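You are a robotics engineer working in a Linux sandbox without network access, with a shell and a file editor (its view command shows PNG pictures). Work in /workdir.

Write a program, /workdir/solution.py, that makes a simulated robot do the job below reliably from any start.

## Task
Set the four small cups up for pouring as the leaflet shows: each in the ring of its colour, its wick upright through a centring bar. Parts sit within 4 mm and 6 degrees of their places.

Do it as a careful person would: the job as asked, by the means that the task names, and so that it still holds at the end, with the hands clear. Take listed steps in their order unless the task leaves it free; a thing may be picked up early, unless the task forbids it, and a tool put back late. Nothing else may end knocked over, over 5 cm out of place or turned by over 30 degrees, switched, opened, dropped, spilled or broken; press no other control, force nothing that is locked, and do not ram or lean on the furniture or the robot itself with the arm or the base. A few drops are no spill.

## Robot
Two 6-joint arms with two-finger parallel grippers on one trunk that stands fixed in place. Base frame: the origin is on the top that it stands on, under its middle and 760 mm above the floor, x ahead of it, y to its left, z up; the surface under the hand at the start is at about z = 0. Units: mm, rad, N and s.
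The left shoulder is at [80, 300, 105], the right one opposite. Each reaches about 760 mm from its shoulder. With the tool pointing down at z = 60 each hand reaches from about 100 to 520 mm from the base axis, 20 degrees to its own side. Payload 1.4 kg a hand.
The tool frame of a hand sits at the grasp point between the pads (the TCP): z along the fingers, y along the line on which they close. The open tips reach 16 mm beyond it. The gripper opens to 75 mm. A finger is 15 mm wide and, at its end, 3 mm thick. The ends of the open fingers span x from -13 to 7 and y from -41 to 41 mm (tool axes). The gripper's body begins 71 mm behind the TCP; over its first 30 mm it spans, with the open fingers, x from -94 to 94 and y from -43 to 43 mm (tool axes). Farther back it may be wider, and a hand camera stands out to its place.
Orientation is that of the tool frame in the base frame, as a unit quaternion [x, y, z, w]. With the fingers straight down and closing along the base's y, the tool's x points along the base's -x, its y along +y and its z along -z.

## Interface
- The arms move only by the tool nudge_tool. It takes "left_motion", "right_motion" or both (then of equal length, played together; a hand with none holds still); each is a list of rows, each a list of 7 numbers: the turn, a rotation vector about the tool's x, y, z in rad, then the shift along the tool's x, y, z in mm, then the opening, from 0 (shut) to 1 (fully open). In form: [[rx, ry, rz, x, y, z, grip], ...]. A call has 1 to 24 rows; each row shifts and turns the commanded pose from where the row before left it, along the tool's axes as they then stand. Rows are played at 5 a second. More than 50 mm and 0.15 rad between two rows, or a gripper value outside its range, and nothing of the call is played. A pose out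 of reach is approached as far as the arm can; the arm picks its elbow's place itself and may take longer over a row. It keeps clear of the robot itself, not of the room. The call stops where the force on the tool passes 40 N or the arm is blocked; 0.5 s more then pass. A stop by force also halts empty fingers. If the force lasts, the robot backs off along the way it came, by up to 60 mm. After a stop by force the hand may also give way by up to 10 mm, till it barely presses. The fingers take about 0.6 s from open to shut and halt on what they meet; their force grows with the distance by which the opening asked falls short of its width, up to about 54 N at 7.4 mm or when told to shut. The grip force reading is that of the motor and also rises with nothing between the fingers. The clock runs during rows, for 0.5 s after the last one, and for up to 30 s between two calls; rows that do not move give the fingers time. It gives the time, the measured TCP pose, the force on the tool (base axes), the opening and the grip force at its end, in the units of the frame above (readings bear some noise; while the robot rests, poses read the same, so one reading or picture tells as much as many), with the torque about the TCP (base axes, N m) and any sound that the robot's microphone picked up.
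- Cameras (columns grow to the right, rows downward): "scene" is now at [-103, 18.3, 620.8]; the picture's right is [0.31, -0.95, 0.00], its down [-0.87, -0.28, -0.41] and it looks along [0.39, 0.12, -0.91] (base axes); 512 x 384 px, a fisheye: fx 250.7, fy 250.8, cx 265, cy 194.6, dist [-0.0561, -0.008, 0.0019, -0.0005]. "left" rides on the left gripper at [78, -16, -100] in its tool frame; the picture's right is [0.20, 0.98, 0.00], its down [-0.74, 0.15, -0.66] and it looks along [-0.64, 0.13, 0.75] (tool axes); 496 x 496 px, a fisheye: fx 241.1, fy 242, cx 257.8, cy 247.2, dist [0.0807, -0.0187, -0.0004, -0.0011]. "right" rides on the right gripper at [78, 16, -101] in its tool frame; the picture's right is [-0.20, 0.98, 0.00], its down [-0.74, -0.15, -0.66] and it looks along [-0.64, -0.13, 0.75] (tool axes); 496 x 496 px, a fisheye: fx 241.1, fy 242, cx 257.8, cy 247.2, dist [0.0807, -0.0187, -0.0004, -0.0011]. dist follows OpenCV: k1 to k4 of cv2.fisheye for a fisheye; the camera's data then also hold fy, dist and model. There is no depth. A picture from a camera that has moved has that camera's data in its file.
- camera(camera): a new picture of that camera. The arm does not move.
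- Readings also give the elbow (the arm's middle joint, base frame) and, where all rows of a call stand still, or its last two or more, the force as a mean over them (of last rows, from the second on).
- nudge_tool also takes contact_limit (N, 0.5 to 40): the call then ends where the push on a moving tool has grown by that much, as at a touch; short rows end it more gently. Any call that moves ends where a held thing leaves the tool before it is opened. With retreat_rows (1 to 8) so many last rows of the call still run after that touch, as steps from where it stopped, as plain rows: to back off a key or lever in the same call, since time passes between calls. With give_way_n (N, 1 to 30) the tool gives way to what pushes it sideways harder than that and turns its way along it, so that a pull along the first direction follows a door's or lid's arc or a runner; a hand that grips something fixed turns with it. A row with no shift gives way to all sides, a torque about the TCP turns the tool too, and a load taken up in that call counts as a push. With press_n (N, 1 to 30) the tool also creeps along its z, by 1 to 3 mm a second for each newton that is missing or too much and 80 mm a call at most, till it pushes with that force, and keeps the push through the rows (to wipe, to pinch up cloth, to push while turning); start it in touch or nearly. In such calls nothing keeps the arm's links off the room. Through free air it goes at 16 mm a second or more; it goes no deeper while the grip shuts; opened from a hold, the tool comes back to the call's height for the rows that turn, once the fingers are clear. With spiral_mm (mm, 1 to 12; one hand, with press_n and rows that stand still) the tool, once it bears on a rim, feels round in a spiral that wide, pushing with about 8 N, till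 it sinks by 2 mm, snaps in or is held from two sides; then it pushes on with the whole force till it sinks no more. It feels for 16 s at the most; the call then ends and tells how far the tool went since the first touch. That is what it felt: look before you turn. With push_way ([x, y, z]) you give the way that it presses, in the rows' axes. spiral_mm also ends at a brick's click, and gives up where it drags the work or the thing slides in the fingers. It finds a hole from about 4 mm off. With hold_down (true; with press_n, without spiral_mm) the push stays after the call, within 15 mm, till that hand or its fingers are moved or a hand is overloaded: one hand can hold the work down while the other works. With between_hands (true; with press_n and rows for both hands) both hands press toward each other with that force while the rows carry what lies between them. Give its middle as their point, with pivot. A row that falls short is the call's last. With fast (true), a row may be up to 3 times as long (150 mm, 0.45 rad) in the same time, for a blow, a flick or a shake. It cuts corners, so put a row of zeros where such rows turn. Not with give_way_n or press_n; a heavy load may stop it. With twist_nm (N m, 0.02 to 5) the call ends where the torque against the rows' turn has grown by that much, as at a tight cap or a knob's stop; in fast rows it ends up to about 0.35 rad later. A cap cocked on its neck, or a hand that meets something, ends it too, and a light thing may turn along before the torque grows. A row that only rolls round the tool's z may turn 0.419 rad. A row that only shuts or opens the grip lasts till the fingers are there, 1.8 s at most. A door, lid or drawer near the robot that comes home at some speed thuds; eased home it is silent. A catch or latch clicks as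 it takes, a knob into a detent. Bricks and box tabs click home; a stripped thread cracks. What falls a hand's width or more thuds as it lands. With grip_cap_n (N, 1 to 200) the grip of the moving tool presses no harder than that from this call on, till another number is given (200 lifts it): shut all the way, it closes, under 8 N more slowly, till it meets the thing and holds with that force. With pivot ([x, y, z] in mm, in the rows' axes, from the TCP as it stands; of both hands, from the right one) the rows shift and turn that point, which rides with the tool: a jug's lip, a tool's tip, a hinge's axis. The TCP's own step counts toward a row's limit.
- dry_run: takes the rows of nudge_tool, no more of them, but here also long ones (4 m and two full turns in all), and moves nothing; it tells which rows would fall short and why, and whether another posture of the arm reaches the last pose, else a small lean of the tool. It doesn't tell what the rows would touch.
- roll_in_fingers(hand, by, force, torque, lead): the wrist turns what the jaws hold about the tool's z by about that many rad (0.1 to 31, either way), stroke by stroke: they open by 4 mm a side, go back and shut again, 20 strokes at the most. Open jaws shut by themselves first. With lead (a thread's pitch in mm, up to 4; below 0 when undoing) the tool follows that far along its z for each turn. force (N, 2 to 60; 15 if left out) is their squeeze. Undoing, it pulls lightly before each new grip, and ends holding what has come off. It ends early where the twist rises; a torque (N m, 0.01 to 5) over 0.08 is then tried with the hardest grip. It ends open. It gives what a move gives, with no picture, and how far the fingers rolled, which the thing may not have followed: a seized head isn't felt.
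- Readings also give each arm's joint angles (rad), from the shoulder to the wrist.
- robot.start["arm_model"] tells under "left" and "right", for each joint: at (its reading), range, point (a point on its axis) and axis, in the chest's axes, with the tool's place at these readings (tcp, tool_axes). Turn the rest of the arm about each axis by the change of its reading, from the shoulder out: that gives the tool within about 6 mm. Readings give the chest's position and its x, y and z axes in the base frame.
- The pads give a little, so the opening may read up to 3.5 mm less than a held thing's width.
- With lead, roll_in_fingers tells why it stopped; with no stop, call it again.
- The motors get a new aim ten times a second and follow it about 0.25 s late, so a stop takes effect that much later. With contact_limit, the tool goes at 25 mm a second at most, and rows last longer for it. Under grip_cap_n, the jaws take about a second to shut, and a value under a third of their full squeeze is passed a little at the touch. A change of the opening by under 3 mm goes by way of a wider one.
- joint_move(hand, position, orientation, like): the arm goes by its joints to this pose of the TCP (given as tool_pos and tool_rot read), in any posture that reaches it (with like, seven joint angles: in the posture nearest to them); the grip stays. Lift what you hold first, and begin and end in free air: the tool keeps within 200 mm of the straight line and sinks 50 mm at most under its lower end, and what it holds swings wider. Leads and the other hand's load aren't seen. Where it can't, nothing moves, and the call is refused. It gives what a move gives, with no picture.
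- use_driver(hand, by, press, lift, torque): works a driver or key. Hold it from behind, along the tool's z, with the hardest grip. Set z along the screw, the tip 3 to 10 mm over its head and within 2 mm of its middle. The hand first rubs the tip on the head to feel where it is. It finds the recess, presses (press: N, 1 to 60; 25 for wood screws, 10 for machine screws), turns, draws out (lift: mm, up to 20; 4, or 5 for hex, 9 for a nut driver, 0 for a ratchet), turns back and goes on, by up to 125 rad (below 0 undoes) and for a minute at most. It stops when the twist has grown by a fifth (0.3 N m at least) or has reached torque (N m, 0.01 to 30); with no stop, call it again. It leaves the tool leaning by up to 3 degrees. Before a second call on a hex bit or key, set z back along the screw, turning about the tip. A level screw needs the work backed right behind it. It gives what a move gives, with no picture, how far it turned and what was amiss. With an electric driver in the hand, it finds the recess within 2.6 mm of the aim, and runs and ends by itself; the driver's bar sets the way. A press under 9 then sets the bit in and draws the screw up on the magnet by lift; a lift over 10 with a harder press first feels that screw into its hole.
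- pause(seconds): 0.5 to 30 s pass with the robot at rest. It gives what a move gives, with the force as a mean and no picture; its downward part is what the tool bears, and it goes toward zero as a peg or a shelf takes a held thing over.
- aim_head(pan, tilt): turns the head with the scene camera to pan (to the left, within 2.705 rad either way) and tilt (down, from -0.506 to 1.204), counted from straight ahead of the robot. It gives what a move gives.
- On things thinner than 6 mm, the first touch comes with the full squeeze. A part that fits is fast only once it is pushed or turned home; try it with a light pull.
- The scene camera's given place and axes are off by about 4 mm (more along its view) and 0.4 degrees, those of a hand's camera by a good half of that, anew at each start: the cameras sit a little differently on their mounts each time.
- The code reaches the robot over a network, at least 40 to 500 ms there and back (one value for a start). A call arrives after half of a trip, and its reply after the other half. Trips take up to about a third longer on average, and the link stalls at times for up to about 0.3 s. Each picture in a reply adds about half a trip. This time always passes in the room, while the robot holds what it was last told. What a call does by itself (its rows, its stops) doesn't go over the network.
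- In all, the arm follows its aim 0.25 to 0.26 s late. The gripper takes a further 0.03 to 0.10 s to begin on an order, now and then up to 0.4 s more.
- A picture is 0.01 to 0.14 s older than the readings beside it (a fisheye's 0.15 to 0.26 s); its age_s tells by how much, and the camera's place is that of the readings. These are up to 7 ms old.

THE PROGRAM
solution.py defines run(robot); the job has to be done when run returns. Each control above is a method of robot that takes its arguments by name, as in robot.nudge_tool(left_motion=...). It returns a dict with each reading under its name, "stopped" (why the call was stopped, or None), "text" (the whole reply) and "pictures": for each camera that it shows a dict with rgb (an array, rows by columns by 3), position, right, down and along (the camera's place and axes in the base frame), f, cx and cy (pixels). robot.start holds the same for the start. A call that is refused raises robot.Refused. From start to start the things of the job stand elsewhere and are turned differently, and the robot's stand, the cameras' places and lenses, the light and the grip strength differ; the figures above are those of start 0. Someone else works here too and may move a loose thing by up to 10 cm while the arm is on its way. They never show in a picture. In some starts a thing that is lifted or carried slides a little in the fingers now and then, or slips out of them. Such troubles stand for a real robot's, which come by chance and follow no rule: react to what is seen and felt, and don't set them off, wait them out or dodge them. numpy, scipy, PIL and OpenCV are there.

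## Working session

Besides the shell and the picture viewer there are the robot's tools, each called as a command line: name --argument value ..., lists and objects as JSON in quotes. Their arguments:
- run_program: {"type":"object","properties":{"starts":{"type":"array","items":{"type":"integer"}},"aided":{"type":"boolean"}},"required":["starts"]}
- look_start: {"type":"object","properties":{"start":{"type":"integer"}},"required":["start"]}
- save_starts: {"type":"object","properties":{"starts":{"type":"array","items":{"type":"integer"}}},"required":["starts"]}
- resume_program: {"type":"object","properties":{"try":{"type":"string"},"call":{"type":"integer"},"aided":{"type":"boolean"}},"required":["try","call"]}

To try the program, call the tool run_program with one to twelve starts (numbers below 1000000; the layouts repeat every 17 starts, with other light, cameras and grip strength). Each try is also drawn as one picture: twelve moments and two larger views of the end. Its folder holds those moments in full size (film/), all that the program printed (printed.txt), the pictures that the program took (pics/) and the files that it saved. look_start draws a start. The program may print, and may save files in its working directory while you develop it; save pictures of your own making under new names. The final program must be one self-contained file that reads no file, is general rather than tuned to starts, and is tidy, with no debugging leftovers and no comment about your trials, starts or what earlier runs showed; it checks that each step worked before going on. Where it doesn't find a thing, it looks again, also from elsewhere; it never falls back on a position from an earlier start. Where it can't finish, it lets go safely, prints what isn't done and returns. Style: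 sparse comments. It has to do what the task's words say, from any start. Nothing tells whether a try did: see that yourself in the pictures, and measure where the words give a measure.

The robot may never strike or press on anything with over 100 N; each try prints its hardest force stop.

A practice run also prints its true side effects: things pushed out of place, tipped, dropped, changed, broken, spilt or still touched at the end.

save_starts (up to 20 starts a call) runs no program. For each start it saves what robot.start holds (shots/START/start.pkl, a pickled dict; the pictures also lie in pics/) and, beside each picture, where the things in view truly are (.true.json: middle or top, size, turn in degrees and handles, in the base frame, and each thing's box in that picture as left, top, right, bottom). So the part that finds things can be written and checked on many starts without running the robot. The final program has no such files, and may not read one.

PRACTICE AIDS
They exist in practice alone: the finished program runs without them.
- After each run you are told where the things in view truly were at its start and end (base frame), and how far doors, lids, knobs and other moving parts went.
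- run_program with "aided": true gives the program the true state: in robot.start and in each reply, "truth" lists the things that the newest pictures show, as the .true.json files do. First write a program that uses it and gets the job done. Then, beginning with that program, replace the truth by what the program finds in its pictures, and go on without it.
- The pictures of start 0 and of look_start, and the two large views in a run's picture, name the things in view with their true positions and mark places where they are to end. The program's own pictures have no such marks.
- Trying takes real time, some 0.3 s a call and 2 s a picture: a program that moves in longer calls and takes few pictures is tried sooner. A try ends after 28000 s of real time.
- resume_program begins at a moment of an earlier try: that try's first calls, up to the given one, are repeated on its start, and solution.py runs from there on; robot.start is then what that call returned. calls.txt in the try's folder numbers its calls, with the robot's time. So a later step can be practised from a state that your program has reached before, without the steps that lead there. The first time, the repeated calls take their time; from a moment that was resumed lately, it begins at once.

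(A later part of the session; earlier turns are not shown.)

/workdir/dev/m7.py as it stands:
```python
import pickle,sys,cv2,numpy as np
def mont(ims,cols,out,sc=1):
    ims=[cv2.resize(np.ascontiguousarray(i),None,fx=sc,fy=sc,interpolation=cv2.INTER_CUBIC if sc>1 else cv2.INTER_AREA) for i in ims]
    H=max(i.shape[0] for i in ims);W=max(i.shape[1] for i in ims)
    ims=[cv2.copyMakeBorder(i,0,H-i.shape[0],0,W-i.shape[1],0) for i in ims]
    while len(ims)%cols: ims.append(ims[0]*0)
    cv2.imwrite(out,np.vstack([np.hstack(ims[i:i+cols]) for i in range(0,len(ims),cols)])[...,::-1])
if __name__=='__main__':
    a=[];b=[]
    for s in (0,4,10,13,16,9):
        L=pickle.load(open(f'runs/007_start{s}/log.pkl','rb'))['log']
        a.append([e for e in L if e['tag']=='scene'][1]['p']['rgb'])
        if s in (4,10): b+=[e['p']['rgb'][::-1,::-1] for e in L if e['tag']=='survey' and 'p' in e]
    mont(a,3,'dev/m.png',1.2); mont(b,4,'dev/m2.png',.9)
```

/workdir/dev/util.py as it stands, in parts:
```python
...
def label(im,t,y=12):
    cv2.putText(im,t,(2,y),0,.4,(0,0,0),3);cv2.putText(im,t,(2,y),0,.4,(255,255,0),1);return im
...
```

run_program --starts '[341,342,343,344,345,347,348,350,352,353,355,356]' --aided false

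```text
start 341: the program ran to its end; ended at 1092 s after 449 calls; force stops 0; side effects: none; picture: runs/027_start341/film.png
truly, at the start (base frame, mm): pouring jig middle [269.0, -35.0, 14.0], turned -86.0 degrees; small casting cup middle [212.0, 140.0, 40.0], turned -133.0 degrees; short waxed wick middle [220.0, -348.0, 52.0], turned -90.0 degrees; wick centring bar middle [126.0, -182.0, 6.0], turned 84.0 degrees; small casting cup middle [270.0, 252.0, 40.0], turned -50.0 degrees; short waxed wick middle [280.0, -348.0, 52.0], turned -90.0 degrees; wick centring bar middle [280.0, -250.0, 15.0], turned -95.0 degrees; small casting cup middle [403.0, 147.0, 40.0], turned 24.0 degrees; short waxed wick middle [340.0, -348.0, 52.0], turned -90.0 degrees; wick centring bar middle [487.0, -350.0, 6.0], turned 40.0 degrees; small casting cup middle [424.0, 269.0, 40.0], turned 34.0 degrees; short waxed wick middle [400.0, -348.0, 52.0], turned -90.0 degrees; wick centring bar middle [387.0, -382.0, 15.0], turned 4.0 degrees; wick bar board middle [310.0, -290.0, 5.0], turned -90.0 degrees; craft stick middle [382.0, 415.0, 1.0], turned -66.0 degrees; casting cup board middle [307.0, 186.0, 5.0], turned -91.0 degrees
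truly, at the end (base frame, mm): pouring jig middle [269.0, -35.0, 14.0], turned -86.0 degrees; small casting cup middle [313.0, 14.0, 41.0], turned -141.0 degrees; short waxed wick middle [218.0, 9.0, 57.0], turned 4.0 degrees; wick centring bar middle [218.0, 7.0, 77.0], turned 94.0 degrees; small casting cup middle [318.0, -80.0, 41.0], turned -93.0 degrees; short waxed wick middle [224.0, -85.0, 57.0], turned -32.0 degrees; wick centring bar middle [313.0, 14.0, 75.0], turned -87.0 degrees; small casting cup middle [219.0, 9.0, 41.0], turned -9.0 degrees; short waxed wick middle [313.0, 15.0, 57.0], turned -35.0 degrees; wick centring bar middle [317.0, -80.0, 75.0], turned 93.0 degrees; small casting cup middle [224.0, -85.0, 41.0], turned -36.0 degrees; short waxed wick middle [318.0, -79.0, 57.0], turned -49.0 degrees; wick centring bar middle [224.0, -85.0, 75.0], turned 93.0 degrees; sponge middle [25.0, -680.0, 16.0]; kitchen scale tare button middle [-36.0, 725.0, 19.0], slid to -0.0 (shut 0.0, open 2.0); craft stick middle [270.0, 435.0, 1.0], turned -92.0 degrees
truly, parts that move: kitchen scale tare button slides from 0 (shut) to 2 (open) mm: -0 at the start, -0 to -0 on the way, -0 at the end; left hot plate heat dial turns from 210 (shut) to 0 (open) degrees: 210 at the start, 210 to 210 on the way, 210 at the end
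the green cup has met something on its way down
all cups, wicks and bars are in place

start 342: the program ran to its end; ended at 1391 s after 615 calls; force stops 0; side effects: none; picture: runs/027_start342/film.png
truly, at the start (base frame, mm): pouring jig middle [237.0, 119.0, 14.0], turned -96.0 degrees; small casting cup middle [173.0, 321.0, 40.0], turned -33.0 degrees; short waxed wick middle [220.0, -198.0, 52.0], turned -90.0 degrees; wick centring bar middle [65.0, -103.0, 6.0], turned 67.0 degrees; small casting cup middle [193.0, 444.0, 40.0], turned 110.0 degrees; short waxed wick middle [280.0, -198.0, 52.0], turned -90.0 degrees; wick centring bar middle [202.0, -79.0, 15.0], turned 18.0 degrees; small casting cup middle [329.0, 369.0, 40.0], turned -50.0 degrees; short waxed wick middle [340.0, -198.0, 52.0], turned -90.0 degrees; wick centring bar middle [506.0, -221.0, 6.0], turned -24.0 degrees; small casting cup middle [474.0, 455.0, 25.0], turned -85.0 degrees; short waxed wick middle [400.0, -198.0, 52.0], turned -90.0 degrees; wick centring bar middle [430.0, -141.0, 15.0], turned -21.0 degrees; steel wax pitcher middle [413.0, -426.0, 48.0], turned 60.0 degrees; casting cup board middle [296.0, 377.0, 5.0], turned -87.0 degrees; left hot plate heat dial middle [523.0, -395.0, 43.0], turned to 210.0 degrees (shut 210.0, open 0.0)
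truly, at the end (base frame, mm): pouring jig middle [237.0, 119.0, 14.0], turned -96.0 degrees; small casting cup middle [289.0, 161.0, 41.0], turned -113.0 degrees; short waxed wick middle [193.0, 169.0, 57.0], turned -37.0 degrees; wick centring bar middle [194.0, 170.0, 75.0], turned 84.0 degrees; small casting cup middle [279.0, 66.0, 41.0], turned 15.0 degrees; short waxed wick middle [289.0, 159.0, 57.0], turned -45.0 degrees; wick centring bar middle [279.0, 67.0, 75.0], turned 84.0 degrees; small casting cup middle [194.0, 169.0, 41.0], turned -114.0 degrees; short waxed wick middle [185.0, 75.0, 57.0], turned -44.0 degrees; wick centring bar middle [288.0, 160.0, 75.0], turned 84.0 degrees; small casting cup middle [184.0, 76.0, 41.0], turned -101.0 degrees; wick centring bar middle [185.0, 76.0, 75.0], turned 84.0 degrees; sponge middle [25.0, -530.0, 16.0]; candle snuffer middle [58.0, -670.0, 15.0], turned 174.0 degrees; trivet middle [250.0, -610.0, 9.0], turned -85.0 degrees; casting cup board middle [296.0, 377.0, 5.0], turned -87.0 degrees
truly, parts that move: left hot plate heat dial turns from 210 (shut) to 0 (open) degrees: 210 at the start, 210 to 210 on the way, 210 at the end; kitchen scale tare button slides from 0 (shut) to 2 (open) mm: -0 at the start, -0 to -0 on the way, -0 at the end
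the jig is not where it was
the jig is not where it was
the orange cup is not where it was
the hand finds no way in
the hand finds no way in
no way to take the bar
all cups, wicks and bars are in place

start 343: the program ran to its end; ended at 947 s after 450 calls; force stops 0; side effects: none; picture: runs/027_start343/film.png
truly, at the start (base frame, mm): pouring jig middle [274.0, 117.0, 14.0], turned -92.0 degrees; small casting cup middle [382.0, 301.0, 40.0], turned 169.0 degrees; short waxed wick middle [232.0, -180.0, 52.0], turned -88.0 degrees; wick centring bar middle [182.0, -124.0, 12.0], turned -23.0 degrees; small casting cup middle [491.0, 379.0, 25.0], turned -26.0 degrees; short waxed wick middle [292.0, -178.0, 52.0], turned -88.0 degrees; wick centring bar middle [450.0, -229.0, 11.0], turned 61.0 degrees; small casting cup middle [183.0, 464.0, 40.0], turned -157.0 degrees; short waxed wick middle [352.0, -176.0, 52.0], turned -88.0 degrees; wick centring bar middle [373.0, -265.0, 6.0], turned 45.0 degrees; small casting cup middle [334.0, 411.0, 40.0], turned -110.0 degrees; short waxed wick middle [412.0, -175.0, 52.0], turned -88.0 degrees; wick centring bar middle [428.0, -108.0, 15.0], turned 67.0 degrees; steel wax pitcher middle [413.0, -426.0, 48.0], turned 60.0 degrees; casting cup board middle [305.0, 378.0, 5.0], turned -92.0 degrees; left hot plate heat dial middle [523.0, -395.0, 43.0], turned to 210.0 degrees (shut 210.0, open 0.0)
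truly, at the end (base frame, mm): pouring jig middle [274.0, 117.0, 14.0], turned -92.0 degrees; small casting cup middle [323.0, 163.0, 41.0], turned 143.0 degrees; short waxed wick middle [227.0, 72.0, 57.0], turned -65.0 degrees; wick centring bar middle [227.0, 166.0, 75.0], turned -92.0 degrees; small casting cup middle [320.0, 69.0, 41.0], turned 107.0 degrees; short waxed wick middle [229.0, 165.0, 57.0], turned -49.0 degrees; wick centring bar middle [319.0, 68.0, 77.0], turned 89.0 degrees; small casting cup middle [229.0, 166.0, 41.0], turned 100.0 degrees; short waxed wick middle [322.0, 161.0, 57.0], turned -55.0 degrees; wick centring bar middle [226.0, 72.0, 75.0], turned 88.0 degrees; small casting cup middle [226.0, 72.0, 41.0], turned 163.0 degrees; short waxed wick middle [320.0, 68.0, 57.0], turned -55.0 degrees; wick centring bar middle [322.0, 163.0, 75.0], turned 88.0 degrees; sponge middle [25.0, -530.0, 16.0]; candle snuffer middle [58.0, -670.0, 15.0], turned 174.0 degrees; trivet middle [250.0, -610.0, 9.0], turned -85.0 degrees
truly, parts that move: left hot plate heat dial turns from 210 (shut) to 0 (open) degrees: 210 at the start, 210 to 210 on the way, 210 at the end
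all cups, wicks and bars are in place

start 344: the program ran to its end; ended at 885 s after 438 calls; force stops 0; side effects: none; picture: runs/027_start344/film.png
truly, at the start (base frame, mm): pouring jig middle [241.0, -212.0, 14.0], turned -87.0 degrees; small casting cup middle [212.0, 12.0, 40.0], turned 38.0 degrees; short waxed wick middle [220.0, -498.0, 52.0], turned -90.0 degrees; wick centring bar middle [68.0, -514.0, 6.0], turned -56.0 degrees; small casting cup middle [244.0, 146.0, 40.0], turned 76.0 degrees; short waxed wick middle [280.0, -498.0, 52.0], turned -90.0 degrees; wick centring bar middle [174.0, -461.0, 13.0], turned 4.0 degrees; small casting cup middle [459.0, 78.0, 36.0], turned 29.0 degrees; short waxed wick middle [340.0, -498.0, 52.0], turned -90.0 degrees; wick centring bar middle [323.0, -554.0, 8.0], turned -7.0 degrees; small casting cup middle [407.0, 234.0, 26.0], turned -4.0 degrees; wick centring bar middle [494.0, -504.0, 6.0], turned -55.0 degrees; craft stick middle [382.0, 265.0, 1.0], turned -66.0 degrees; craft stick middle [337.0, 297.0, 1.0], turned -81.0 degrees; craft stick middle [312.0, 269.0, 1.0], turned -88.0 degrees; craft stick middle [297.0, 291.0, 1.0], turned -90.0 degrees
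truly, at the end (base frame, mm): pouring jig middle [241.0, -212.0, 14.0], turned -87.0 degrees; small casting cup middle [286.0, -162.0, 41.0], turned 4.0 degrees; short waxed wick middle [191.0, -167.0, 57.0], turned 13.0 degrees; wick centring bar middle [198.0, -262.0, 75.0], turned 92.0 degrees; small casting cup middle [291.0, -257.0, 41.0], turned 18.0 degrees; short waxed wick middle [285.0, -164.0, 57.0], turned -16.0 degrees; wick centring bar middle [190.0, -168.0, 75.0], turned 94.0 degrees; small casting cup middle [191.0, -168.0, 41.0], turned -42.0 degrees; short waxed wick middle [196.0, -262.0, 57.0], turned -61.0 degrees; wick centring bar middle [284.0, -162.0, 75.0], turned 95.0 degrees; small casting cup middle [197.0, -262.0, 41.0], turned 137.0 degrees; short waxed wick middle [291.0, -256.0, 57.0], turned -62.0 degrees; wick centring bar middle [291.0, -258.0, 75.0], turned 94.0 degrees; kitchen scale middle [50.0, 630.0, 9.0], turned -90.0 degrees; kitchen scale tare button middle [-36.0, 575.0, 19.0], slid to -0.0 (shut 0.0, open 2.0); wick bar board middle [310.0, -440.0, 5.0], turned -90.0 degrees
truly, parts that move: kitchen scale tare button slides from 0 (shut) to 2 (open) mm: -0 at the start, -0 to -0 on the way, -0 at the end; left hot plate heat dial turns from 210 (shut) to 0 (open) degrees: 210 at the start, 210 to 210 on the way, 210 at the end
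all cups, wicks and bars are in place

start 345: the program ran to its end; ended at 936 s after 476 calls; force stops 0; side effects: none; picture: runs/027_start345/film.png
truly, at the start (base frame, mm): pouring jig middle [228.0, 105.0, 14.0], turned -88.0 degrees; small casting cup middle [356.0, 357.0, 40.0], turned -93.0 degrees; short waxed wick middle [226.0, -218.0, 52.0], turned -87.0 degrees; wick centring bar middle [181.0, -112.0, 15.0], turned 67.0 degrees; small casting cup middle [274.0, 270.0, 40.0], turned -120.0 degrees; short waxed wick middle [286.0, -215.0, 52.0], turned -87.0 degrees; wick centring bar middle [294.0, -170.0, 15.0], turned 11.0 degrees; short waxed wick middle [345.0, -211.0, 52.0], turned -87.0 degrees; wick centring bar middle [477.0, -238.0, 6.0], turned -93.0 degrees; small casting cup middle [382.0, 434.0, 40.0], turned 7.0 degrees; short waxed wick middle [405.0, -208.0, 52.0], turned -87.0 degrees; wick centring bar middle [433.0, -75.0, 15.0], turned -161.0 degrees; casting cup board middle [320.0, 347.0, 5.0], turned -90.0 degrees; steel wax pitcher middle [413.0, -426.0, 48.0], turned 60.0 degrees; left hot plate heat dial middle [523.0, -395.0, 43.0], turned to 210.0 degrees (shut 210.0, open 0.0); wick bar board middle [312.0, -155.0, 5.0], turned -87.0 degrees
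truly, at the end (base frame, mm): pouring jig middle [228.0, 105.0, 14.0], turned -88.0 degrees; small casting cup middle [274.0, 154.0, 41.0], turned -149.0 degrees; short waxed wick middle [179.0, 148.0, 57.0], turned -14.0 degrees; wick centring bar middle [179.0, 150.0, 75.0], turned 93.0 degrees; small casting cup middle [277.0, 61.0, 41.0], turned -168.0 degrees; short waxed wick middle [276.0, 153.0, 57.0], turned -51.0 degrees; wick centring bar middle [182.0, 55.0, 77.0], turned 92.0 degrees; small casting cup middle [179.0, 150.0, 41.0], turned 161.0 degrees; short waxed wick middle [184.0, 56.0, 57.0], turned -41.0 degrees; wick centring bar middle [277.0, 61.0, 75.0], turned -87.0 degrees; small casting cup middle [183.0, 56.0, 41.0], turned -86.0 degrees; wick centring bar middle [274.0, 154.0, 75.0], turned -87.0 degrees; sponge middle [25.0, -530.0, 16.0]; candle snuffer middle [58.0, -670.0, 15.0], turned 174.0 degrees; trivet middle [250.0, -610.0, 9.0], turned -85.0 degrees; craft stick middle [382.0, 565.0, 1.0], turned -66.0 degrees
truly, parts that move: left hot plate heat dial turns from 210 (shut) to 0 (open) degrees: 210 at the start, 210 to 210 on the way, 210 at the end; kitchen scale tare button slides from 0 (shut) to 2 (open) mm: -0 at the start, -0 to -0 on the way, -0 at the end
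all cups, wicks and bars are in place

start 347: the program ran to its end; ended at 964 s after 466 calls; force stops 0; side effects: none; picture: runs/027_start347/film.png
truly, at the start (base frame, mm): pouring jig middle [268.0, -169.0, 14.0], turned -87.0 degrees; small casting cup middle [273.0, 65.0, 40.0], turned -82.0 degrees; short waxed wick middle [220.0, -498.0, 52.0], turned -90.0 degrees; wick centring bar middle [39.0, -496.0, 6.0], turned -46.0 degrees; small casting cup middle [187.0, 207.0, 25.0], turned 174.0 degrees; short waxed wick middle [280.0, -498.0, 52.0], turned -90.0 degrees; wick centring bar middle [177.0, -420.0, 14.0], turned -148.0 degrees; small casting cup middle [389.0, -10.0, 40.0], turned 65.0 degrees; wick centring bar middle [395.0, -415.0, 15.0], turned 143.0 degrees; small casting cup middle [366.0, 131.0, 40.0], turned 171.0 degrees; wick centring bar middle [489.0, -443.0, 6.0], turned 136.0 degrees; craft stick middle [382.0, 265.0, 1.0], turned -66.0 degrees; craft stick middle [337.0, 297.0, 1.0], turned -81.0 degrees; craft stick middle [312.0, 269.0, 1.0], turned -88.0 degrees; craft stick middle [297.0, 291.0, 1.0], turned -90.0 degrees; steel wax pitcher middle [527.0, 306.0, 48.0], turned 10.0 degrees
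truly, at the end (base frame, mm): pouring jig middle [268.0, -169.0, 14.0], turned -87.0 degrees; small casting cup middle [314.0, -119.0, 41.0], turned -101.0 degrees; short waxed wick middle [217.0, -126.0, 57.0], turned 11.0 degrees; wick centring bar middle [223.0, -220.0, 76.0], turned 93.0 degrees; small casting cup middle [319.0, -214.0, 41.0], turned 4.0 degrees; short waxed wick middle [221.0, -220.0, 57.0], turned -31.0 degrees; wick centring bar middle [218.0, -127.0, 77.0], turned -87.0 degrees; small casting cup middle [219.0, -125.0, 41.0], turned 37.0 degrees; short waxed wick middle [314.0, -119.0, 57.0], turned -25.0 degrees; wick centring bar middle [314.0, -120.0, 75.0], turned -87.0 degrees; small casting cup middle [224.0, -219.0, 41.0], turned 119.0 degrees; short waxed wick middle [319.0, -213.0, 57.0], turned -43.0 degrees; wick centring bar middle [318.0, -213.0, 76.0], turned -87.0 degrees; kitchen scale middle [50.0, 630.0, 9.0], turned -90.0 degrees; kitchen scale tare button middle [-36.0, 575.0, 19.0], slid to -0.0 (shut 0.0, open 2.0); wick bar board middle [310.0, -440.0, 5.0], turned -90.0 degrees
truly, parts that move: kitchen scale tare button slides from 0 (shut) to 2 (open) mm: -0 at the start, -0 to -0 on the way, -0 at the end
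the fingers have come down on something
all cups, wicks and bars are in place

start 348: the program ran to its end; ended at 2881 s after 1072 calls; force stops 0; side effects: none; picture: runs/027_start348/film.png
truly, at the start (base frame, mm): pouring jig middle [249.0, 105.0, 14.0], turned -75.0 degrees; small casting cup middle [301.0, 317.0, 40.0], turned 163.0 degrees; short waxed wick middle [223.0, -241.0, 52.0], turned -85.0 degrees; wick centring bar middle [187.0, -174.0, 15.0], turned 82.0 degrees; small casting cup middle [174.0, 447.0, 40.0], turned 11.0 degrees; short waxed wick middle [282.0, -235.0, 52.0], turned -85.0 degrees; wick centring bar middle [308.0, -92.0, 15.0], turned -22.0 degrees; small casting cup middle [403.0, 349.0, 40.0], turned -13.0 degrees; short waxed wick middle [342.0, -230.0, 52.0], turned -85.0 degrees; wick centring bar middle [347.0, -153.0, 15.0], turned -158.0 degrees; small casting cup middle [408.0, 443.0, 40.0], turned -150.0 degrees; short waxed wick middle [402.0, -224.0, 52.0], turned -85.0 degrees; wick centring bar middle [468.0, -269.0, 6.0], turned 46.0 degrees; steel wax pitcher middle [413.0, -426.0, 48.0], turned 60.0 degrees; casting cup board middle [292.0, 382.0, 5.0], turned -91.0 degrees; left hot plate heat dial middle [523.0, -395.0, 43.0], turned to 210.0 degrees (shut 210.0, open 0.0)
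truly, at the end (base frame, mm): pouring jig middle [249.0, 105.0, 14.0], turned -75.0 degrees; small casting cup middle [283.0, 162.0, 41.0], turned 117.0 degrees; wick centring bar middle [187.0, -174.0, 15.0], turned 82.0 degrees; small casting cup middle [306.0, 72.0, 41.0], turned -86.0 degrees; wick centring bar middle [308.0, -92.0, 15.0], turned -22.0 degrees; small casting cup middle [192.0, 139.0, 41.0], turned -121.0 degrees; wick centring bar middle [347.0, -153.0, 15.0], turned -158.0 degrees; small casting cup middle [216.0, 47.0, 41.0], turned 131.0 degrees; wick centring bar middle [468.0, -269.0, 6.0], turned 46.0 degrees; sponge middle [25.0, -530.0, 16.0]; candle snuffer middle [58.0, -670.0, 15.0], turned 174.0 degrees; trivet middle [250.0, -610.0, 9.0], turned -85.0 degrees; casting cup board middle [292.0, 382.0, 5.0], turned -91.0 degrees; craft stick middle [382.0, 565.0, 1.0], turned -66.0 degrees; steel wax pitcher middle [399.0, -637.0, 48.0], turned 30.0 degrees; kitchen scale tare button middle [-36.0, 875.0, 19.0], slid to -0.0 (shut 0.0, open 2.0)
truly, parts that move: left hot plate heat dial turns from 210 (shut) to 0 (open) degrees: 210 at the start, 210 to 210 on the way, 210 at the end; kitchen scale tare button slides from 0 (shut) to 2 (open) mm: -0 at the start, -0 to -0 on the way, -0 at the end; right hot plate heat dial turns from 210 (shut) to 0 (open) degrees: 210 at the start, 210 to 210 on the way, 210 at the end
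the left arm stopped: stopped in row 6 (left hand): the held thing left the tool; the commanded pose is now the measured one
the wick has met something on its way down
the wick is not where it was
the wick is not where it was
not found: wick
not found: wick
not found: wick
not found: wick
the wick is not where it was
not found: wick
the wick is not where it was
the wick is not where it was
not found: wick
the wick is not where it was
the wick is not where it was
the wick is not where it was
the wick is not where it was
the wick is not where it was
the wick is not where it was
not found: wick
the wick is not where it was
the wick is not where it was
the wick is not where it was
not found: wick
not found: wick
the wick is not where it was
not found: wick
not found: wick
not found: wick
the wick is not where it was
not found: wick
not in place: wick, bar, bar, bar, bar

start 350: the program ran to its end; ended at 943 s after 463 calls; force stops 0; side effects: none; picture: runs/027_start350/film.png
truly, at the start (base frame, mm): pouring jig middle [219.0, 129.0, 14.0], turned -105.0 degrees; small casting cup middle [252.0, 347.0, 40.0], turned 101.0 degrees; short waxed wick middle [220.0, -198.0, 52.0], turned -90.0 degrees; wick centring bar middle [189.0, -130.0, 15.0], turned 175.0 degrees; small casting cup middle [241.0, 461.0, 40.0], turned 21.0 degrees; short waxed wick middle [280.0, -198.0, 52.0], turned -90.0 degrees; wick centring bar middle [306.0, -127.0, 15.0], turned -95.0 degrees; small casting cup middle [393.0, 298.0, 40.0], turned 2.0 degrees; short waxed wick middle [340.0, -198.0, 52.0], turned -90.0 degrees; wick centring bar middle [385.0, -257.0, 8.0], turned 162.0 degrees; small casting cup middle [426.0, 456.0, 40.0], turned 15.0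 degrees; short waxed wick middle [400.0, -198.0, 52.0], turned -90.0 degrees; wick centring bar middle [457.0, -53.0, 8.0], turned -86.0 degrees; steel wax pitcher middle [413.0, -426.0, 48.0], turned 60.0 degrees; casting cup board middle [309.0, 366.0, 5.0], turned -90.0 degrees; left hot plate heat dial middle [523.0, -395.0, 43.0], turned to 210.0 degrees (shut 210.0, open 0.0)
truly, at the end (base frame, mm): pouring jig middle [219.0, 129.0, 14.0], turned -105.0 degrees; small casting cup middle [275.0, 162.0, 41.0], turned 73.0 degrees; short waxed wick middle [185.0, 184.0, 57.0], turned -23.0 degrees; wick centring bar middle [184.0, 186.0, 75.0], turned 75.0 degrees; small casting cup middle [253.0, 71.0, 41.0], turned -59.0 degrees; short waxed wick middle [277.0, 163.0, 57.0], turned -56.0 degrees; wick centring bar middle [162.0, 95.0, 75.0], turned -105.0 degrees; small casting cup middle [185.0, 186.0, 41.0], turned -13.0 degrees; short waxed wick middle [162.0, 94.0, 57.0], turned -34.0 degrees; wick centring bar middle [254.0, 71.0, 75.0], turned -104.0 degrees; small casting cup middle [161.0, 95.0, 41.0], turned -66.0 degrees; short waxed wick middle [252.0, 70.0, 57.0], turned -44.0 degrees; wick centring bar middle [275.0, 164.0, 77.0], turned -104.0 degrees; sponge middle [25.0, -530.0, 16.0]; candle snuffer middle [58.0, -670.0, 15.0], turned 174.0 degrees; trivet middle [250.0, -610.0, 9.0], turned -85.0 degrees
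truly, parts that move: left hot plate heat dial turns from 210 (shut) to 0 (open) degrees: 210 at the start, 210 to 210 on the way, 210 at the end
all cups, wicks and bars are in place

start 352: the program ran to its end; ended at 778 s after 401 calls; force stops 0; side effects: none; picture: runs/027_start352/film.png
truly, at the start (base frame, mm): pouring jig middle [238.0, 94.0, 14.0], turned -77.0 degrees; small casting cup middle [235.0, 299.0, 40.0], turned -63.0 degrees; short waxed wick middle [220.0, -198.0, 52.0], turned -90.0 degrees; wick centring bar middle [190.0, -135.0, 15.0], turned 64.0 degrees; small casting cup middle [211.0, 462.0, 36.0], turned -65.0 degrees; short waxed wick middle [280.0, -198.0, 52.0], turned -90.0 degrees; wick centring bar middle [421.0, -68.0, 15.0], turned -66.0 degrees; small casting cup middle [403.0, 279.0, 40.0], turned 174.0 degrees; short waxed wick middle [340.0, -198.0, 52.0], turned -90.0 degrees; wick centring bar middle [505.0, -139.0, 6.0], turned -168.0 degrees; small casting cup middle [384.0, 388.0, 40.0], turned 28.0 degrees; short waxed wick middle [400.0, -198.0, 52.0], turned -90.0 degrees; wick centring bar middle [482.0, -240.0, 6.0], turned -58.0 degrees; steel wax pitcher middle [413.0, -426.0, 48.0], turned 60.0 degrees; casting cup board middle [311.0, 344.0, 5.0], turned -90.0 degrees; left hot plate heat dial middle [523.0, -395.0, 43.0], turned to 210.0 degrees (shut 210.0, open 0.0)
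truly, at the end (base frame, mm): pouring jig middle [238.0, 94.0, 14.0], turned -77.0 degrees; small casting cup middle [274.0, 151.0, 41.0], turned -107.0 degrees; short waxed wick middle [182.0, 129.0, 57.0], turned -49.0 degrees; wick centring bar middle [181.0, 131.0, 77.0], turned 104.0 degrees; small casting cup middle [295.0, 59.0, 41.0], turned 159.0 degrees; short waxed wick middle [274.0, 150.0, 57.0], turned -55.0 degrees; wick centring bar middle [276.0, 151.0, 75.0], turned -76.0 degrees; small casting cup middle [182.0, 129.0, 41.0], turned 126.0 degrees; short waxed wick middle [203.0, 36.0, 57.0], turned -46.0 degrees; wick centring bar middle [204.0, 37.0, 75.0], turned -76.0 degrees; small casting cup middle [204.0, 37.0, 41.0], turned -49.0 degrees; short waxed wick middle [296.0, 61.0, 57.0], turned -54.0 degrees; wick centring bar middle [295.0, 59.0, 75.0], turned 105.0 degrees; sponge middle [25.0, -530.0, 16.0]; candle snuffer middle [58.0, -670.0, 15.0], turned 174.0 degrees; trivet middle [250.0, -610.0, 9.0], turned -85.0 degrees
truly, parts that move: left hot plate heat dial turns from 210 (shut) to 0 (open) degrees: 210 at the start, 210 to 210 on the way, 210 at the end; kitchen scale tare button slides from 0 (shut) to 2 (open) mm: -0 at the start, -0 to -0 on the way, -0 at the end
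all cups, wicks and bars are in place

start 353: the program ran to its end; ended at 1384 s after 653 calls; force stops 0; side effects: none; picture: runs/027_start353/film.png
truly, at the start (base frame, mm): pouring jig middle [223.0, 109.0, 14.0], turned -116.0 degrees; small casting cup middle [301.0, 330.0, 40.0], turned 167.0 degrees; short waxed wick middle [220.0, -198.0, 52.0], turned -90.0 degrees; wick centring bar middle [44.0, -153.0, 6.0], turned 1.0 degrees; small casting cup middle [185.0, 447.0, 40.0], turned 28.0 degrees; short waxed wick middle [280.0, -198.0, 52.0], turned -90.0 degrees; wick centring bar middle [344.0, -238.0, 15.0], turned 174.0 degrees; small casting cup middle [161.0, 291.0, 36.0], turned 162.0 degrees; short waxed wick middle [340.0, -198.0, 52.0], turned -90.0 degrees; wick centring bar middle [437.0, -85.0, 15.0], turned -82.0 degrees; small casting cup middle [492.0, 439.0, 25.0], turned 100.0 degrees; short waxed wick middle [400.0, -198.0, 52.0], turned -90.0 degrees; wick centring bar middle [500.0, -153.0, 6.0], turned -121.0 degrees; steel wax pitcher middle [413.0, -426.0, 48.0], turned 60.0 degrees; casting cup board middle [310.0, 370.0, 5.0], turned -90.0 degrees; left hot plate heat dial middle [523.0, -395.0, 43.0], turned to 210.0 degrees (shut 210.0, open 0.0)
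truly, at the end (base frame, mm): pouring jig middle [223.0, 109.0, 14.0], turned -116.0 degrees; small casting cup middle [286.0, 129.0, 41.0], turned 109.0 degrees; short waxed wick middle [202.0, 170.0, 57.0], turned -48.0 degrees; wick centring bar middle [160.0, 88.0, 75.0], turned 63.0 degrees; small casting cup middle [245.0, 46.0, 41.0], turned -77.0 degrees; short waxed wick middle [161.0, 87.0, 57.0], turned -30.0 degrees; wick centring bar middle [244.0, 44.0, 77.0], turned -116.0 degrees; small casting cup middle [201.0, 172.0, 41.0], turned -104.0 degrees; short waxed wick middle [286.0, 129.0, 57.0], turned -43.0 degrees; wick centring bar middle [202.0, 171.0, 75.0], turned -117.0 degrees; small casting cup middle [161.0, 88.0, 41.0], turned 46.0 degrees; short waxed wick middle [245.0, 44.0, 57.0], turned -50.0 degrees; wick centring bar middle [286.0, 130.0, 75.0], turned -116.0 degrees; sponge middle [25.0, -530.0, 16.0]; candle snuffer middle [58.0, -670.0, 15.0], turned 174.0 degrees; trivet middle [250.0, -610.0, 9.0], turned -85.0 degrees
truly, parts that move: left hot plate heat dial turns from 210 (shut) to 0 (open) degrees: 210 at the start, 210 to 210 on the way, 210 at the end
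no way to take the green cup
the green cup is not where it was
the green cup has met something on its way down
the left arm fell short
all cups, wicks and bars are in place

start 355: the program ran to its end; ended at 1061 s after 464 calls; force stops 0; side effects: none; picture: runs/027_start355/film.png
truly, at the start (base frame, mm): pouring jig middle [251.0, -151.0, 14.0], turned -89.0 degrees; small casting cup middle [143.0, 96.0, 25.0], turned -82.0 degrees; short waxed wick middle [218.0, -507.0, 52.0], turned -89.0 degrees; wick centring bar middle [96.0, -463.0, 6.0], turned -167.0 degrees; small casting cup middle [143.0, 1.0, 25.0], turned 85.0 degrees; short waxed wick middle [278.0, -505.0, 52.0], turned -89.0 degrees; wick centring bar middle [439.0, -450.0, 14.0], turned 0.0 degrees; small casting cup middle [406.0, 18.0, 40.0], turned -57.0 degrees; short waxed wick middle [338.0, -504.0, 52.0], turned -89.0 degrees; wick centring bar middle [356.0, -393.0, 15.0], turned 48.0 degrees; small casting cup middle [414.0, 147.0, 40.0], turned 174.0 degrees; short waxed wick middle [398.0, -503.0, 52.0], turned -89.0 degrees; wick centring bar middle [391.0, -258.0, 6.0], turned -86.0 degrees; craft stick middle [382.0, 265.0, 1.0], turned -66.0 degrees; craft stick middle [337.0, 297.0, 1.0], turned -81.0 degrees; craft stick middle [312.0, 269.0, 1.0], turned -88.0 degrees
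truly, at the end (base frame, mm): pouring jig middle [251.0, -151.0, 14.0], turned -89.0 degrees; small casting cup middle [298.0, -104.0, 41.0], turned 1.0 degrees; short waxed wick middle [204.0, -104.0, 57.0], turned 5.0 degrees; wick centring bar middle [204.0, -198.0, 75.0], turned -89.0 degrees; small casting cup middle [300.0, -197.0, 41.0], turned 46.0 degrees; short waxed wick middle [203.0, -200.0, 57.0], turned -13.0 degrees; wick centring bar middle [299.0, -198.0, 75.0], turned 90.0 degrees; small casting cup middle [204.0, -105.0, 41.0], turned -43.0 degrees; wick centring bar middle [298.0, -101.0, 77.0], turned 91.0 degrees; small casting cup middle [204.0, -198.0, 41.0], turned 122.0 degrees; short waxed wick middle [297.0, -198.0, 57.0], turned -32.0 degrees; wick centring bar middle [204.0, -104.0, 75.0], turned 90.0 degrees; kitchen scale middle [50.0, 630.0, 9.0], turned -90.0 degrees; kitchen scale tare button middle [-36.0, 575.0, 19.0], slid to -0.0 (shut 0.0, open 2.0); wick bar board middle [307.0, -447.0, 5.0], turned -89.0 degrees; sponge middle [25.0, -830.0, 16.0]
truly, parts that move: kitchen scale tare button slides from 0 (shut) to 2 (open) mm: -0 at the start, -0 to -0 on the way, -0 at the end; left hot plate heat dial turns from 210 (shut) to 0 (open) degrees: 210 at the start, 210 to 210 on the way, 210 at the end
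all cups, wicks and bars are in place

start 356: the program ran to its end; ended at 1715 s after 660 calls; force stops 1, the hardest at 40 N; side effects: none; picture: runs/027_start356/film.png
truly, at the start (base frame, mm): pouring jig middle [226.0, -18.0, 14.0], turned -79.0 degrees; small casting cup middle [140.0, 161.0, 25.0], turned -93.0 degrees; short waxed wick middle [220.0, -348.0, 52.0], turned -90.0 degrees; wick centring bar middle [170.0, -249.0, 11.0], turned -114.0 degrees; small casting cup middle [139.0, 296.0, 25.0], turned -94.0 degrees; short waxed wick middle [280.0, -348.0, 52.0], turned -90.0 degrees; wick centring bar middle [408.0, -399.0, 11.0], turned -166.0 degrees; small casting cup middle [436.0, 177.0, 40.0], turned -95.0 degrees; short waxed wick middle [340.0, -348.0, 52.0], turned -90.0 degrees; wick centring bar middle [399.0, -243.0, 15.0], turned 52.0 degrees; small casting cup middle [333.0, 294.0, 40.0], turned -24.0 degrees; short waxed wick middle [400.0, -348.0, 52.0], turned -90.0 degrees; wick centring bar middle [460.0, -230.0, 6.0], turned -92.0 degrees; wick bar board middle [310.0, -290.0, 5.0], turned -90.0 degrees; casting cup board middle [323.0, 213.0, 5.0], turned -91.0 degrees; craft stick middle [382.0, 415.0, 1.0], turned -66.0 degrees
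truly, at the end (base frame, mm): pouring jig middle [226.0, -18.0, 14.0], turned -79.0 degrees; small casting cup middle [264.0, 37.0, 41.0], turned -5.0 degrees; wick centring bar middle [281.0, -55.0, 75.0], turned -79.0 degrees; small casting cup middle [281.0, -55.0, 41.0], turned 94.0 degrees; wick centring bar middle [187.0, -74.0, 75.0], turned -79.0 degrees; small casting cup middle [172.0, 20.0, 41.0], turned -138.0 degrees; short waxed wick middle [189.0, -73.0, 57.0], turned -24.0 degrees; wick centring bar middle [171.0, 19.0, 75.0], turned 103.0 degrees; small casting cup middle [188.0, -74.0, 41.0], turned -88.0 degrees; short waxed wick middle [282.0, -54.0, 57.0], turned -47.0 degrees; wick centring bar middle [264.0, 38.0, 75.0], turned -79.0 degrees; sponge middle [25.0, -680.0, 16.0]; kitchen scale tare button middle [-36.0, 725.0, 19.0], slid to -0.0 (shut 0.0, open 2.0); craft stick middle [270.0, 435.0, 1.0], turned -92.0 degrees; kitchen scale middle [50.0, 780.0, 9.0], turned -90.0 degrees; craft stick middle [282.0, 424.0, 1.0], turned -91.0 degrees
truly, parts that move: kitchen scale tare button slides from 0 (shut) to 2 (open) mm: -0 at the start, -0 to -0 on the way, -0 at the end; left hot plate heat dial turns from 210 (shut) to 0 (open) degrees: 210 at the start, 210 to 210 on the way, 210 at the end
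the hand finds no way in
no way to take the blue cup
the hand finds no way in
no way to take the blue cup
the right arm stopped: stopped in row 5 (right hand): the force on the tool passed its limit at 40 N (the readings are from after the stop); the commanded pose is now the measured one
the bar is not where it was
the hand finds no way in
no way to take the bar
the hand finds no way in
no way to take the bar
the right arm fell short
the hand finds no way in
no way to take the bar
the hand finds no way in
no way to take the bar
all cups, wicks and bars are in place
```

```bash
cd /workdir; ls runs/027_start348 runs/027_start348/film; ls runs/027_start348/pics | wc -l; grep -n "stopped\|left the" runs/027_start348/calls.txt | head; sed -n 1,12p runs/027_start348/calls.txt | cut -c1-250; cat runs/027_start348/printed.txt | head -20
```

```text
runs/027_start348:
calls.txt
film
film.png
pics
printed.txt
solution.py

runs/027_start348/film:
00_0s.png
01_53s.png
02_148s.png
03_240s.png
04_376s.png
05_721s.png
06_900s.png
07_1248s.png
08_1542s.png
09_1902s.png
10_2602s.png
11_2881s.png
682
1 5.4 s nudge_tool
2 6.2 s nudge_tool
3 11.6 s nudge_tool
4 12.4 s nudge_tool
5 13.8 s aim_head
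6 13.9 s camera
7 18.7 s joint_move
8 23.5 s nudge_tool
9 23.6 s camera
10 26.2 s nudge_tool
11 26.3 s camera
12 29.9 s nudge_tool
the left arm stopped: stopped in row 6 (left hand): the held thing left the tool; the commanded pose is now the measured one
the wick has met something on its way down
the wick is not where it was
the wick is not where it was
not found: wick
not found: wick
not found: wick
not found: wick
the wick is not where it was
not found: wick
the wick is not where it was
the wick is not where it was
not found: wick
the wick is not where it was
the wick is not where it was
the wick is not where it was
the wick is not where it was
the wick is not where it was
the wick is not where it was
not found: wick
```

View /workdir/runs/027_start348/film.png

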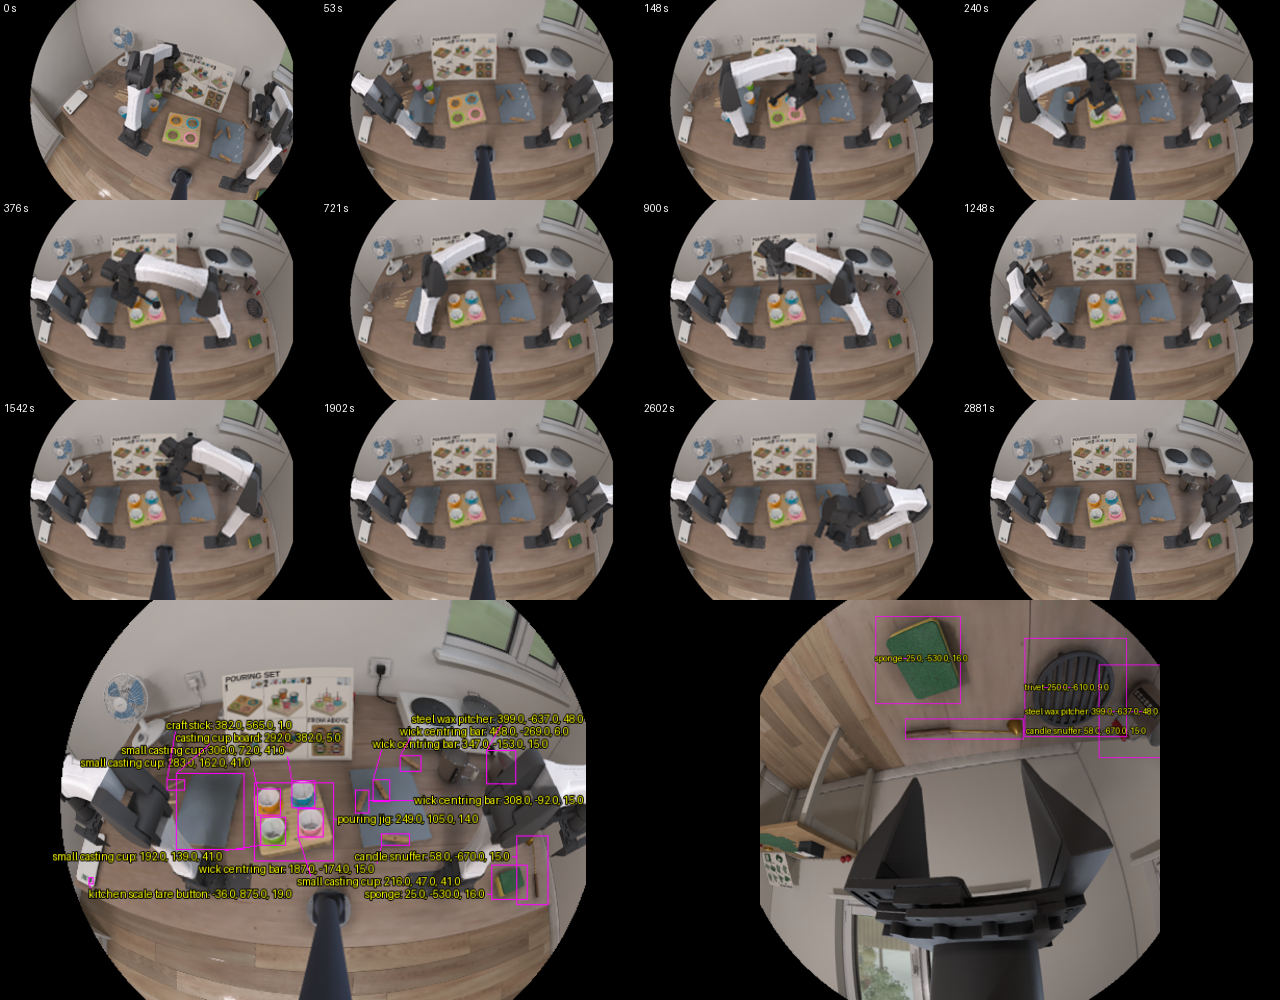

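```bash
cd /workdir; cat dev/rl.py; ls runs/027_start348/pics | grep png | tr '\n' ' ' | cut -c1-2600; echo; grep camera runs/027_start348/calls.txt | awk '{printf "%s:%s ", $1,$2}' | cut -c1-1800
```

```text
from util import *
import os
class Run:
    def __init__(s,name):
        s.dir=glob.glob(f'/workdir/runs/{name}')[0]; s.L=pickle.load(open(s.dir+'/log.pkl','rb'))
        s.calls=s.L['calls']; s.looks={l['n']:l for l in s.L['looks']}; s.start=s.L['start']
        s.files=dict(zip([i+1 for i,c in enumerate(s.calls) if c[0]=='camera'],sorted(glob.glob(s.dir+'/pics/*.png'))[3:]))
    def pic(s,n):
        name,k,r=s.calls[n-1]; c=k['camera']; p=dict(r['pictures'][c])
        p['rgb']=cv2.imread(s.files[n])[...,::-1].copy(); return p
    def views(s,n):
        l=s.looks[n]
        if l['hand']=='scene':
            v=View(s.pic(n),l['T']); R=type('R',(),dict(start=s.start))
            return v,v.without([P for h,q in zip(HANDS,l['joints']) for P in Arm(R,h).outline(q)])
        v=View(s.pic(n),l['tool']@l['mount'])
        return v,v.without([apply(l['tool'],P) for P in hand_parts(l['hand'],l['width'])[:4]],3)
    def world(s,n):
        l=s.looks[n] if n else s.L['end']; W=World([Chain(s.start,h).base for h in HANDS]); W.jig.T=l['jig']; W.floor=l.get('floor',l['boards'][0][2,3]-9)
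        for T in l['boards']: b=Board(); b.T=T.copy(); W.boards.append(b)
        for t,x in zip(W.loose,l['loose']): t.T,t.sure,t.ring=x[:3]
        W.held=None if l['held'] is None else W.loose[l['held']]
        W.clutter=np.float32(s.L['clutter'])*15; W.depth=CELL*cv2.distanceTransform(np.uint8(W.clutter>0),cv2.DIST_L2,3)
        return W
    def state(s,n):
        '''world right after look n, and the arms'''
        nxt=min([m for m in s.looks if m>n],default=0); W=s.world(nxt); R=type('R',(),dict(start=s.start)); arms=[Arm(R,h) for h in HANDS]; arms[0].other,arms[1].other=arms[1],arms[0]
        for a in arms:
            own=[x for x in s.looks.values() if x['hand']==a.hand]; a.errors,a.mount=own[-1]['errors'],own[-1]['mount']
            x=[x for x in own if x['n']<=n][-1]; a.reading,a.command,a.width=x['reading'],x['command'],x['width']
        return W,arms,(s.looks[nxt] if nxt else s.L['end'])['seat']
    def img(s,n):
        im=s.pic(n)['rgb']; return label(np.ascontiguousarray(im[::-1,::-1] if im.shape[0]==496 else im),str(n),20)
if __name__=='__main__':
    r=Run(sys.argv[1]); ns=list(map(int,sys.argv[2:])); mont([r.img(n) for n in ns],min(len(ns),3),'/workdir/dev/m.png',1 if len(ns)<7 else .8)
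000_left.png 000_right.png 000_scene.png 008_scene.png 012_left.png 014_left.png 017_left.png 019_left.png 022_left.png 025_left.png 027_left.png 035_right.png 038_right.png 041_right.png 045_right.png 048_right.png 050_right.png 053_right.png 055_right.png 056_scene.png 058_right.png 061_right.png 068_left.png 070_left.png 076_left.png 078_left.png 081_left.png 091_left.png 094_left.png 096_left.png 1000_right.png 1002_right.png 1005_right.png 1011_left.png 1016_right.png 1018_right.png 1023_left.png 1027_left.png 1032_right.png 1035_right.png 1037_right.png 103_left.png 1040_right.png 1043_right.png 1048_right.png 1051_right.png 1056_left.png 1058_left.png 105_left.png 1061_left.png 1066_right.png 1068_right.png 1071_right.png 1073_right.png 1076_right.png 1082_left.png 1084_left.png 1086_left.png 108_left.png 1091_right.png 1094_right.png 1097_right.png 1099_right.png 1101_right.png 1103_right.png 1105_right.png 1107_right.png 1111_right.png 1113_right.png 1115_right.png 1117_right.png 1120_right.png 1122_right.png 1128_left.png 1130_left.png 1135_right.png 1140_left.png 116_left.png 118_left.png 120_left.png 127_left.png 130_left.png 132_left.png 140_left.png 142_left.png 144_left.png 155_left.png 158_left.png 160_left.png 167_left.png 174_right.png 176_right.png 182_right.png 184_right.png 186_right.png 197_right.png 200_right.png 203_right.png 205_right.png 211_right.png 213_right.png 215_right.png 222_right.png 225_right.png 227_right.png 229_right.png 236_right.png 238_right.png 240_right.png 252_right.png 254_right.png 256_right.png 258_right.png 261_right.png 263_right.png 265_right.png 267_right.png 272_right.png 275_right.png 277_right.png 286_right.png 288_right.png 291_right.png 293_right.png 299_left.png 301_left.png 313_right.png 315_right.png 323_right.png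 326_right.png 328_right.png 338_right.png 342_right.png 344_right.png 355_right.png 358_right.png 360_right.png 362_right.png 368_left.png 370_left.png 372_left.png 374_left.png 379_right.png 383_right.png 386_right.png 388_right.png 396_left.png 400_left.png 402_left.png 404_left.png 406_left.png 408_left.png 411_left.png 414_left.png 419_right.png 422_right.png 428_left.png 431_left.png 433_left.png 435_left.png 437_left.png 439_left.png 444_right.png 447_right.png 450_right.png 452_right.png 454_right.png 457_right.png 460_right.png 462_right.png 464_right.png 466_right.png 468_right.png 470_right.png 472_right.png 474_right.png 477_right.png 480_right.png 482_right.png 484_right.png 486_right.png 488_right.png 493_left.png 497_left.png 500_left.png 505_right.png 507_right.png 510_r

6:13.9 9:23.6 11:26.3 13:30.0 15:34.0 17:37.0 19:42.6 21:47.2 27:64.5 29:67.4 31:72.8 34:80.2 36:85.6 38:88.9 40:93.1 42:97.2 43:104.6 45:108.5 47:115.2 52:130.6 54:132.9 59:142.5 61:147.8 63:149.9 72:162.8 74:169.2 76:172.0 82:183.3 84:189.1 86:191.9 93:203.3 95:208.3 97:210.9 103:222.3 105:228.0 107:230.4 114:240.8 116:245.2 118:247.6 128:263.2 130:266.6 132:268.8 139:278.8 145:294.2 147:297.2 152:307.4 154:312.0 156:313.9 166:333.0 168:337.6 171:345.4 173:348.7 178:358.2 180:363.0 182:365.1 188:377.4 191:384.2 193:390.3 195:393.4 201:404.9 203:408.5 205:410.5 216:429.2 218:433.2 220:437.7 222:441.4 224:446.6 226:451.6 228:455.9 230:459.0 235:468.4 237:472.2 239:474.3 248:489.8 250:494.3 252:499.5 254:503.6 260:520.0 262:522.1 273:549.1 275:551.5 282:563.1 285:569.7 287:571.9 296:585.8 300:601.4 302:604.1 312:618.9 315:625.4 317:629.3 319:633.5 324:650.0 326:653.7 328:657.4 330:662.3 335:678.1 338:686.0 341:693.9 343:699.0 350:722.6 354:733.7 356:738.0 358:743.7 360:750.0 362:755.5 364:760.6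 367:770.5 372:787.1 375:798.8 380:815.0 383:822.8 385:827.1 387:833.0 389:838.2 391:844.9 395:855.8 398:864.7 401:874.3 403:880.2 405:885.0 408:894.7 410:899.9 412:906.1 414:912.0 416:917.4 418:922.2 420:928.8 422:935.6 424:941.8 426:947.9 429:956.4 431:961.5 433:966.2 435:972.2 437:978.8 442:991.9 445:1000.1 448:1009.0 453:1023.5 455:1030.4 458:1037.5 460:1041.5 462:1046.0 464:1051.1 467:1059.5 470:1068.2 473:1077.3 475:1081.9 481:1101.8 484:1111.9 487:1126.7 491:1137.8 493:1141.2 495:1147.3 497:1154.4 499:1158.5 501:1165.0 503:1169.9 505:1175.7 508:1183.5 510:1190.5 513:1199.8 515:1203.9 518:1212.3 521:1222.0 523:1228.0 525:1232.0 527:1237.2 529:1243.0 531:1248.4 534:1256.5 540:1277.1 547:1296.8 549:1300.1 551:1304.1 553:1309.6 560:1338.6 564:1352.6 569:1370.2 575:1389.0 577:139
```

```bash
cd /workdir/dev; cat > pm.py <<'EOF'
"""montage of a run's pictures by file number: python pm.py RUN cols scale n1 n2 .. (or a-b)"""
from util import *
d=glob.glob(f'/workdir/runs/{sys.argv[1]}')[0]
F={int(f.split('/')[-1].split('_')[0]):f for f in glob.glob(d+'/pics/*.png')}
ns=[]
for a in sys.argv[4:]:
    if a.startswith('last'): ns+=sorted(F)[-int(a[4:]):]
    elif '-' in a: lo,hi=map(int,a.split('-')); ns+=[n for n in sorted(F) if lo<=n<=hi]
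    else: ns.append(int(a))
ims=[]
for n in ns:
    im=cv2.imread(F[n])[...,::-1]
    im=np.ascontiguousarray(im[::-1,::-1]) if im.shape[0]==496 else cv2.resize(im,(496,496))
    ims.append(label(im,f'{n} {F[n].split("_")[-1][0]}',20))
mont(ims,int(sys.argv[2]),'/workdir/dev/m.png',float(sys.argv[3]))
EOF
rm -f m.png; python pm.py 027_start348 5 0.62 286-388
```

```text
(no output)
```

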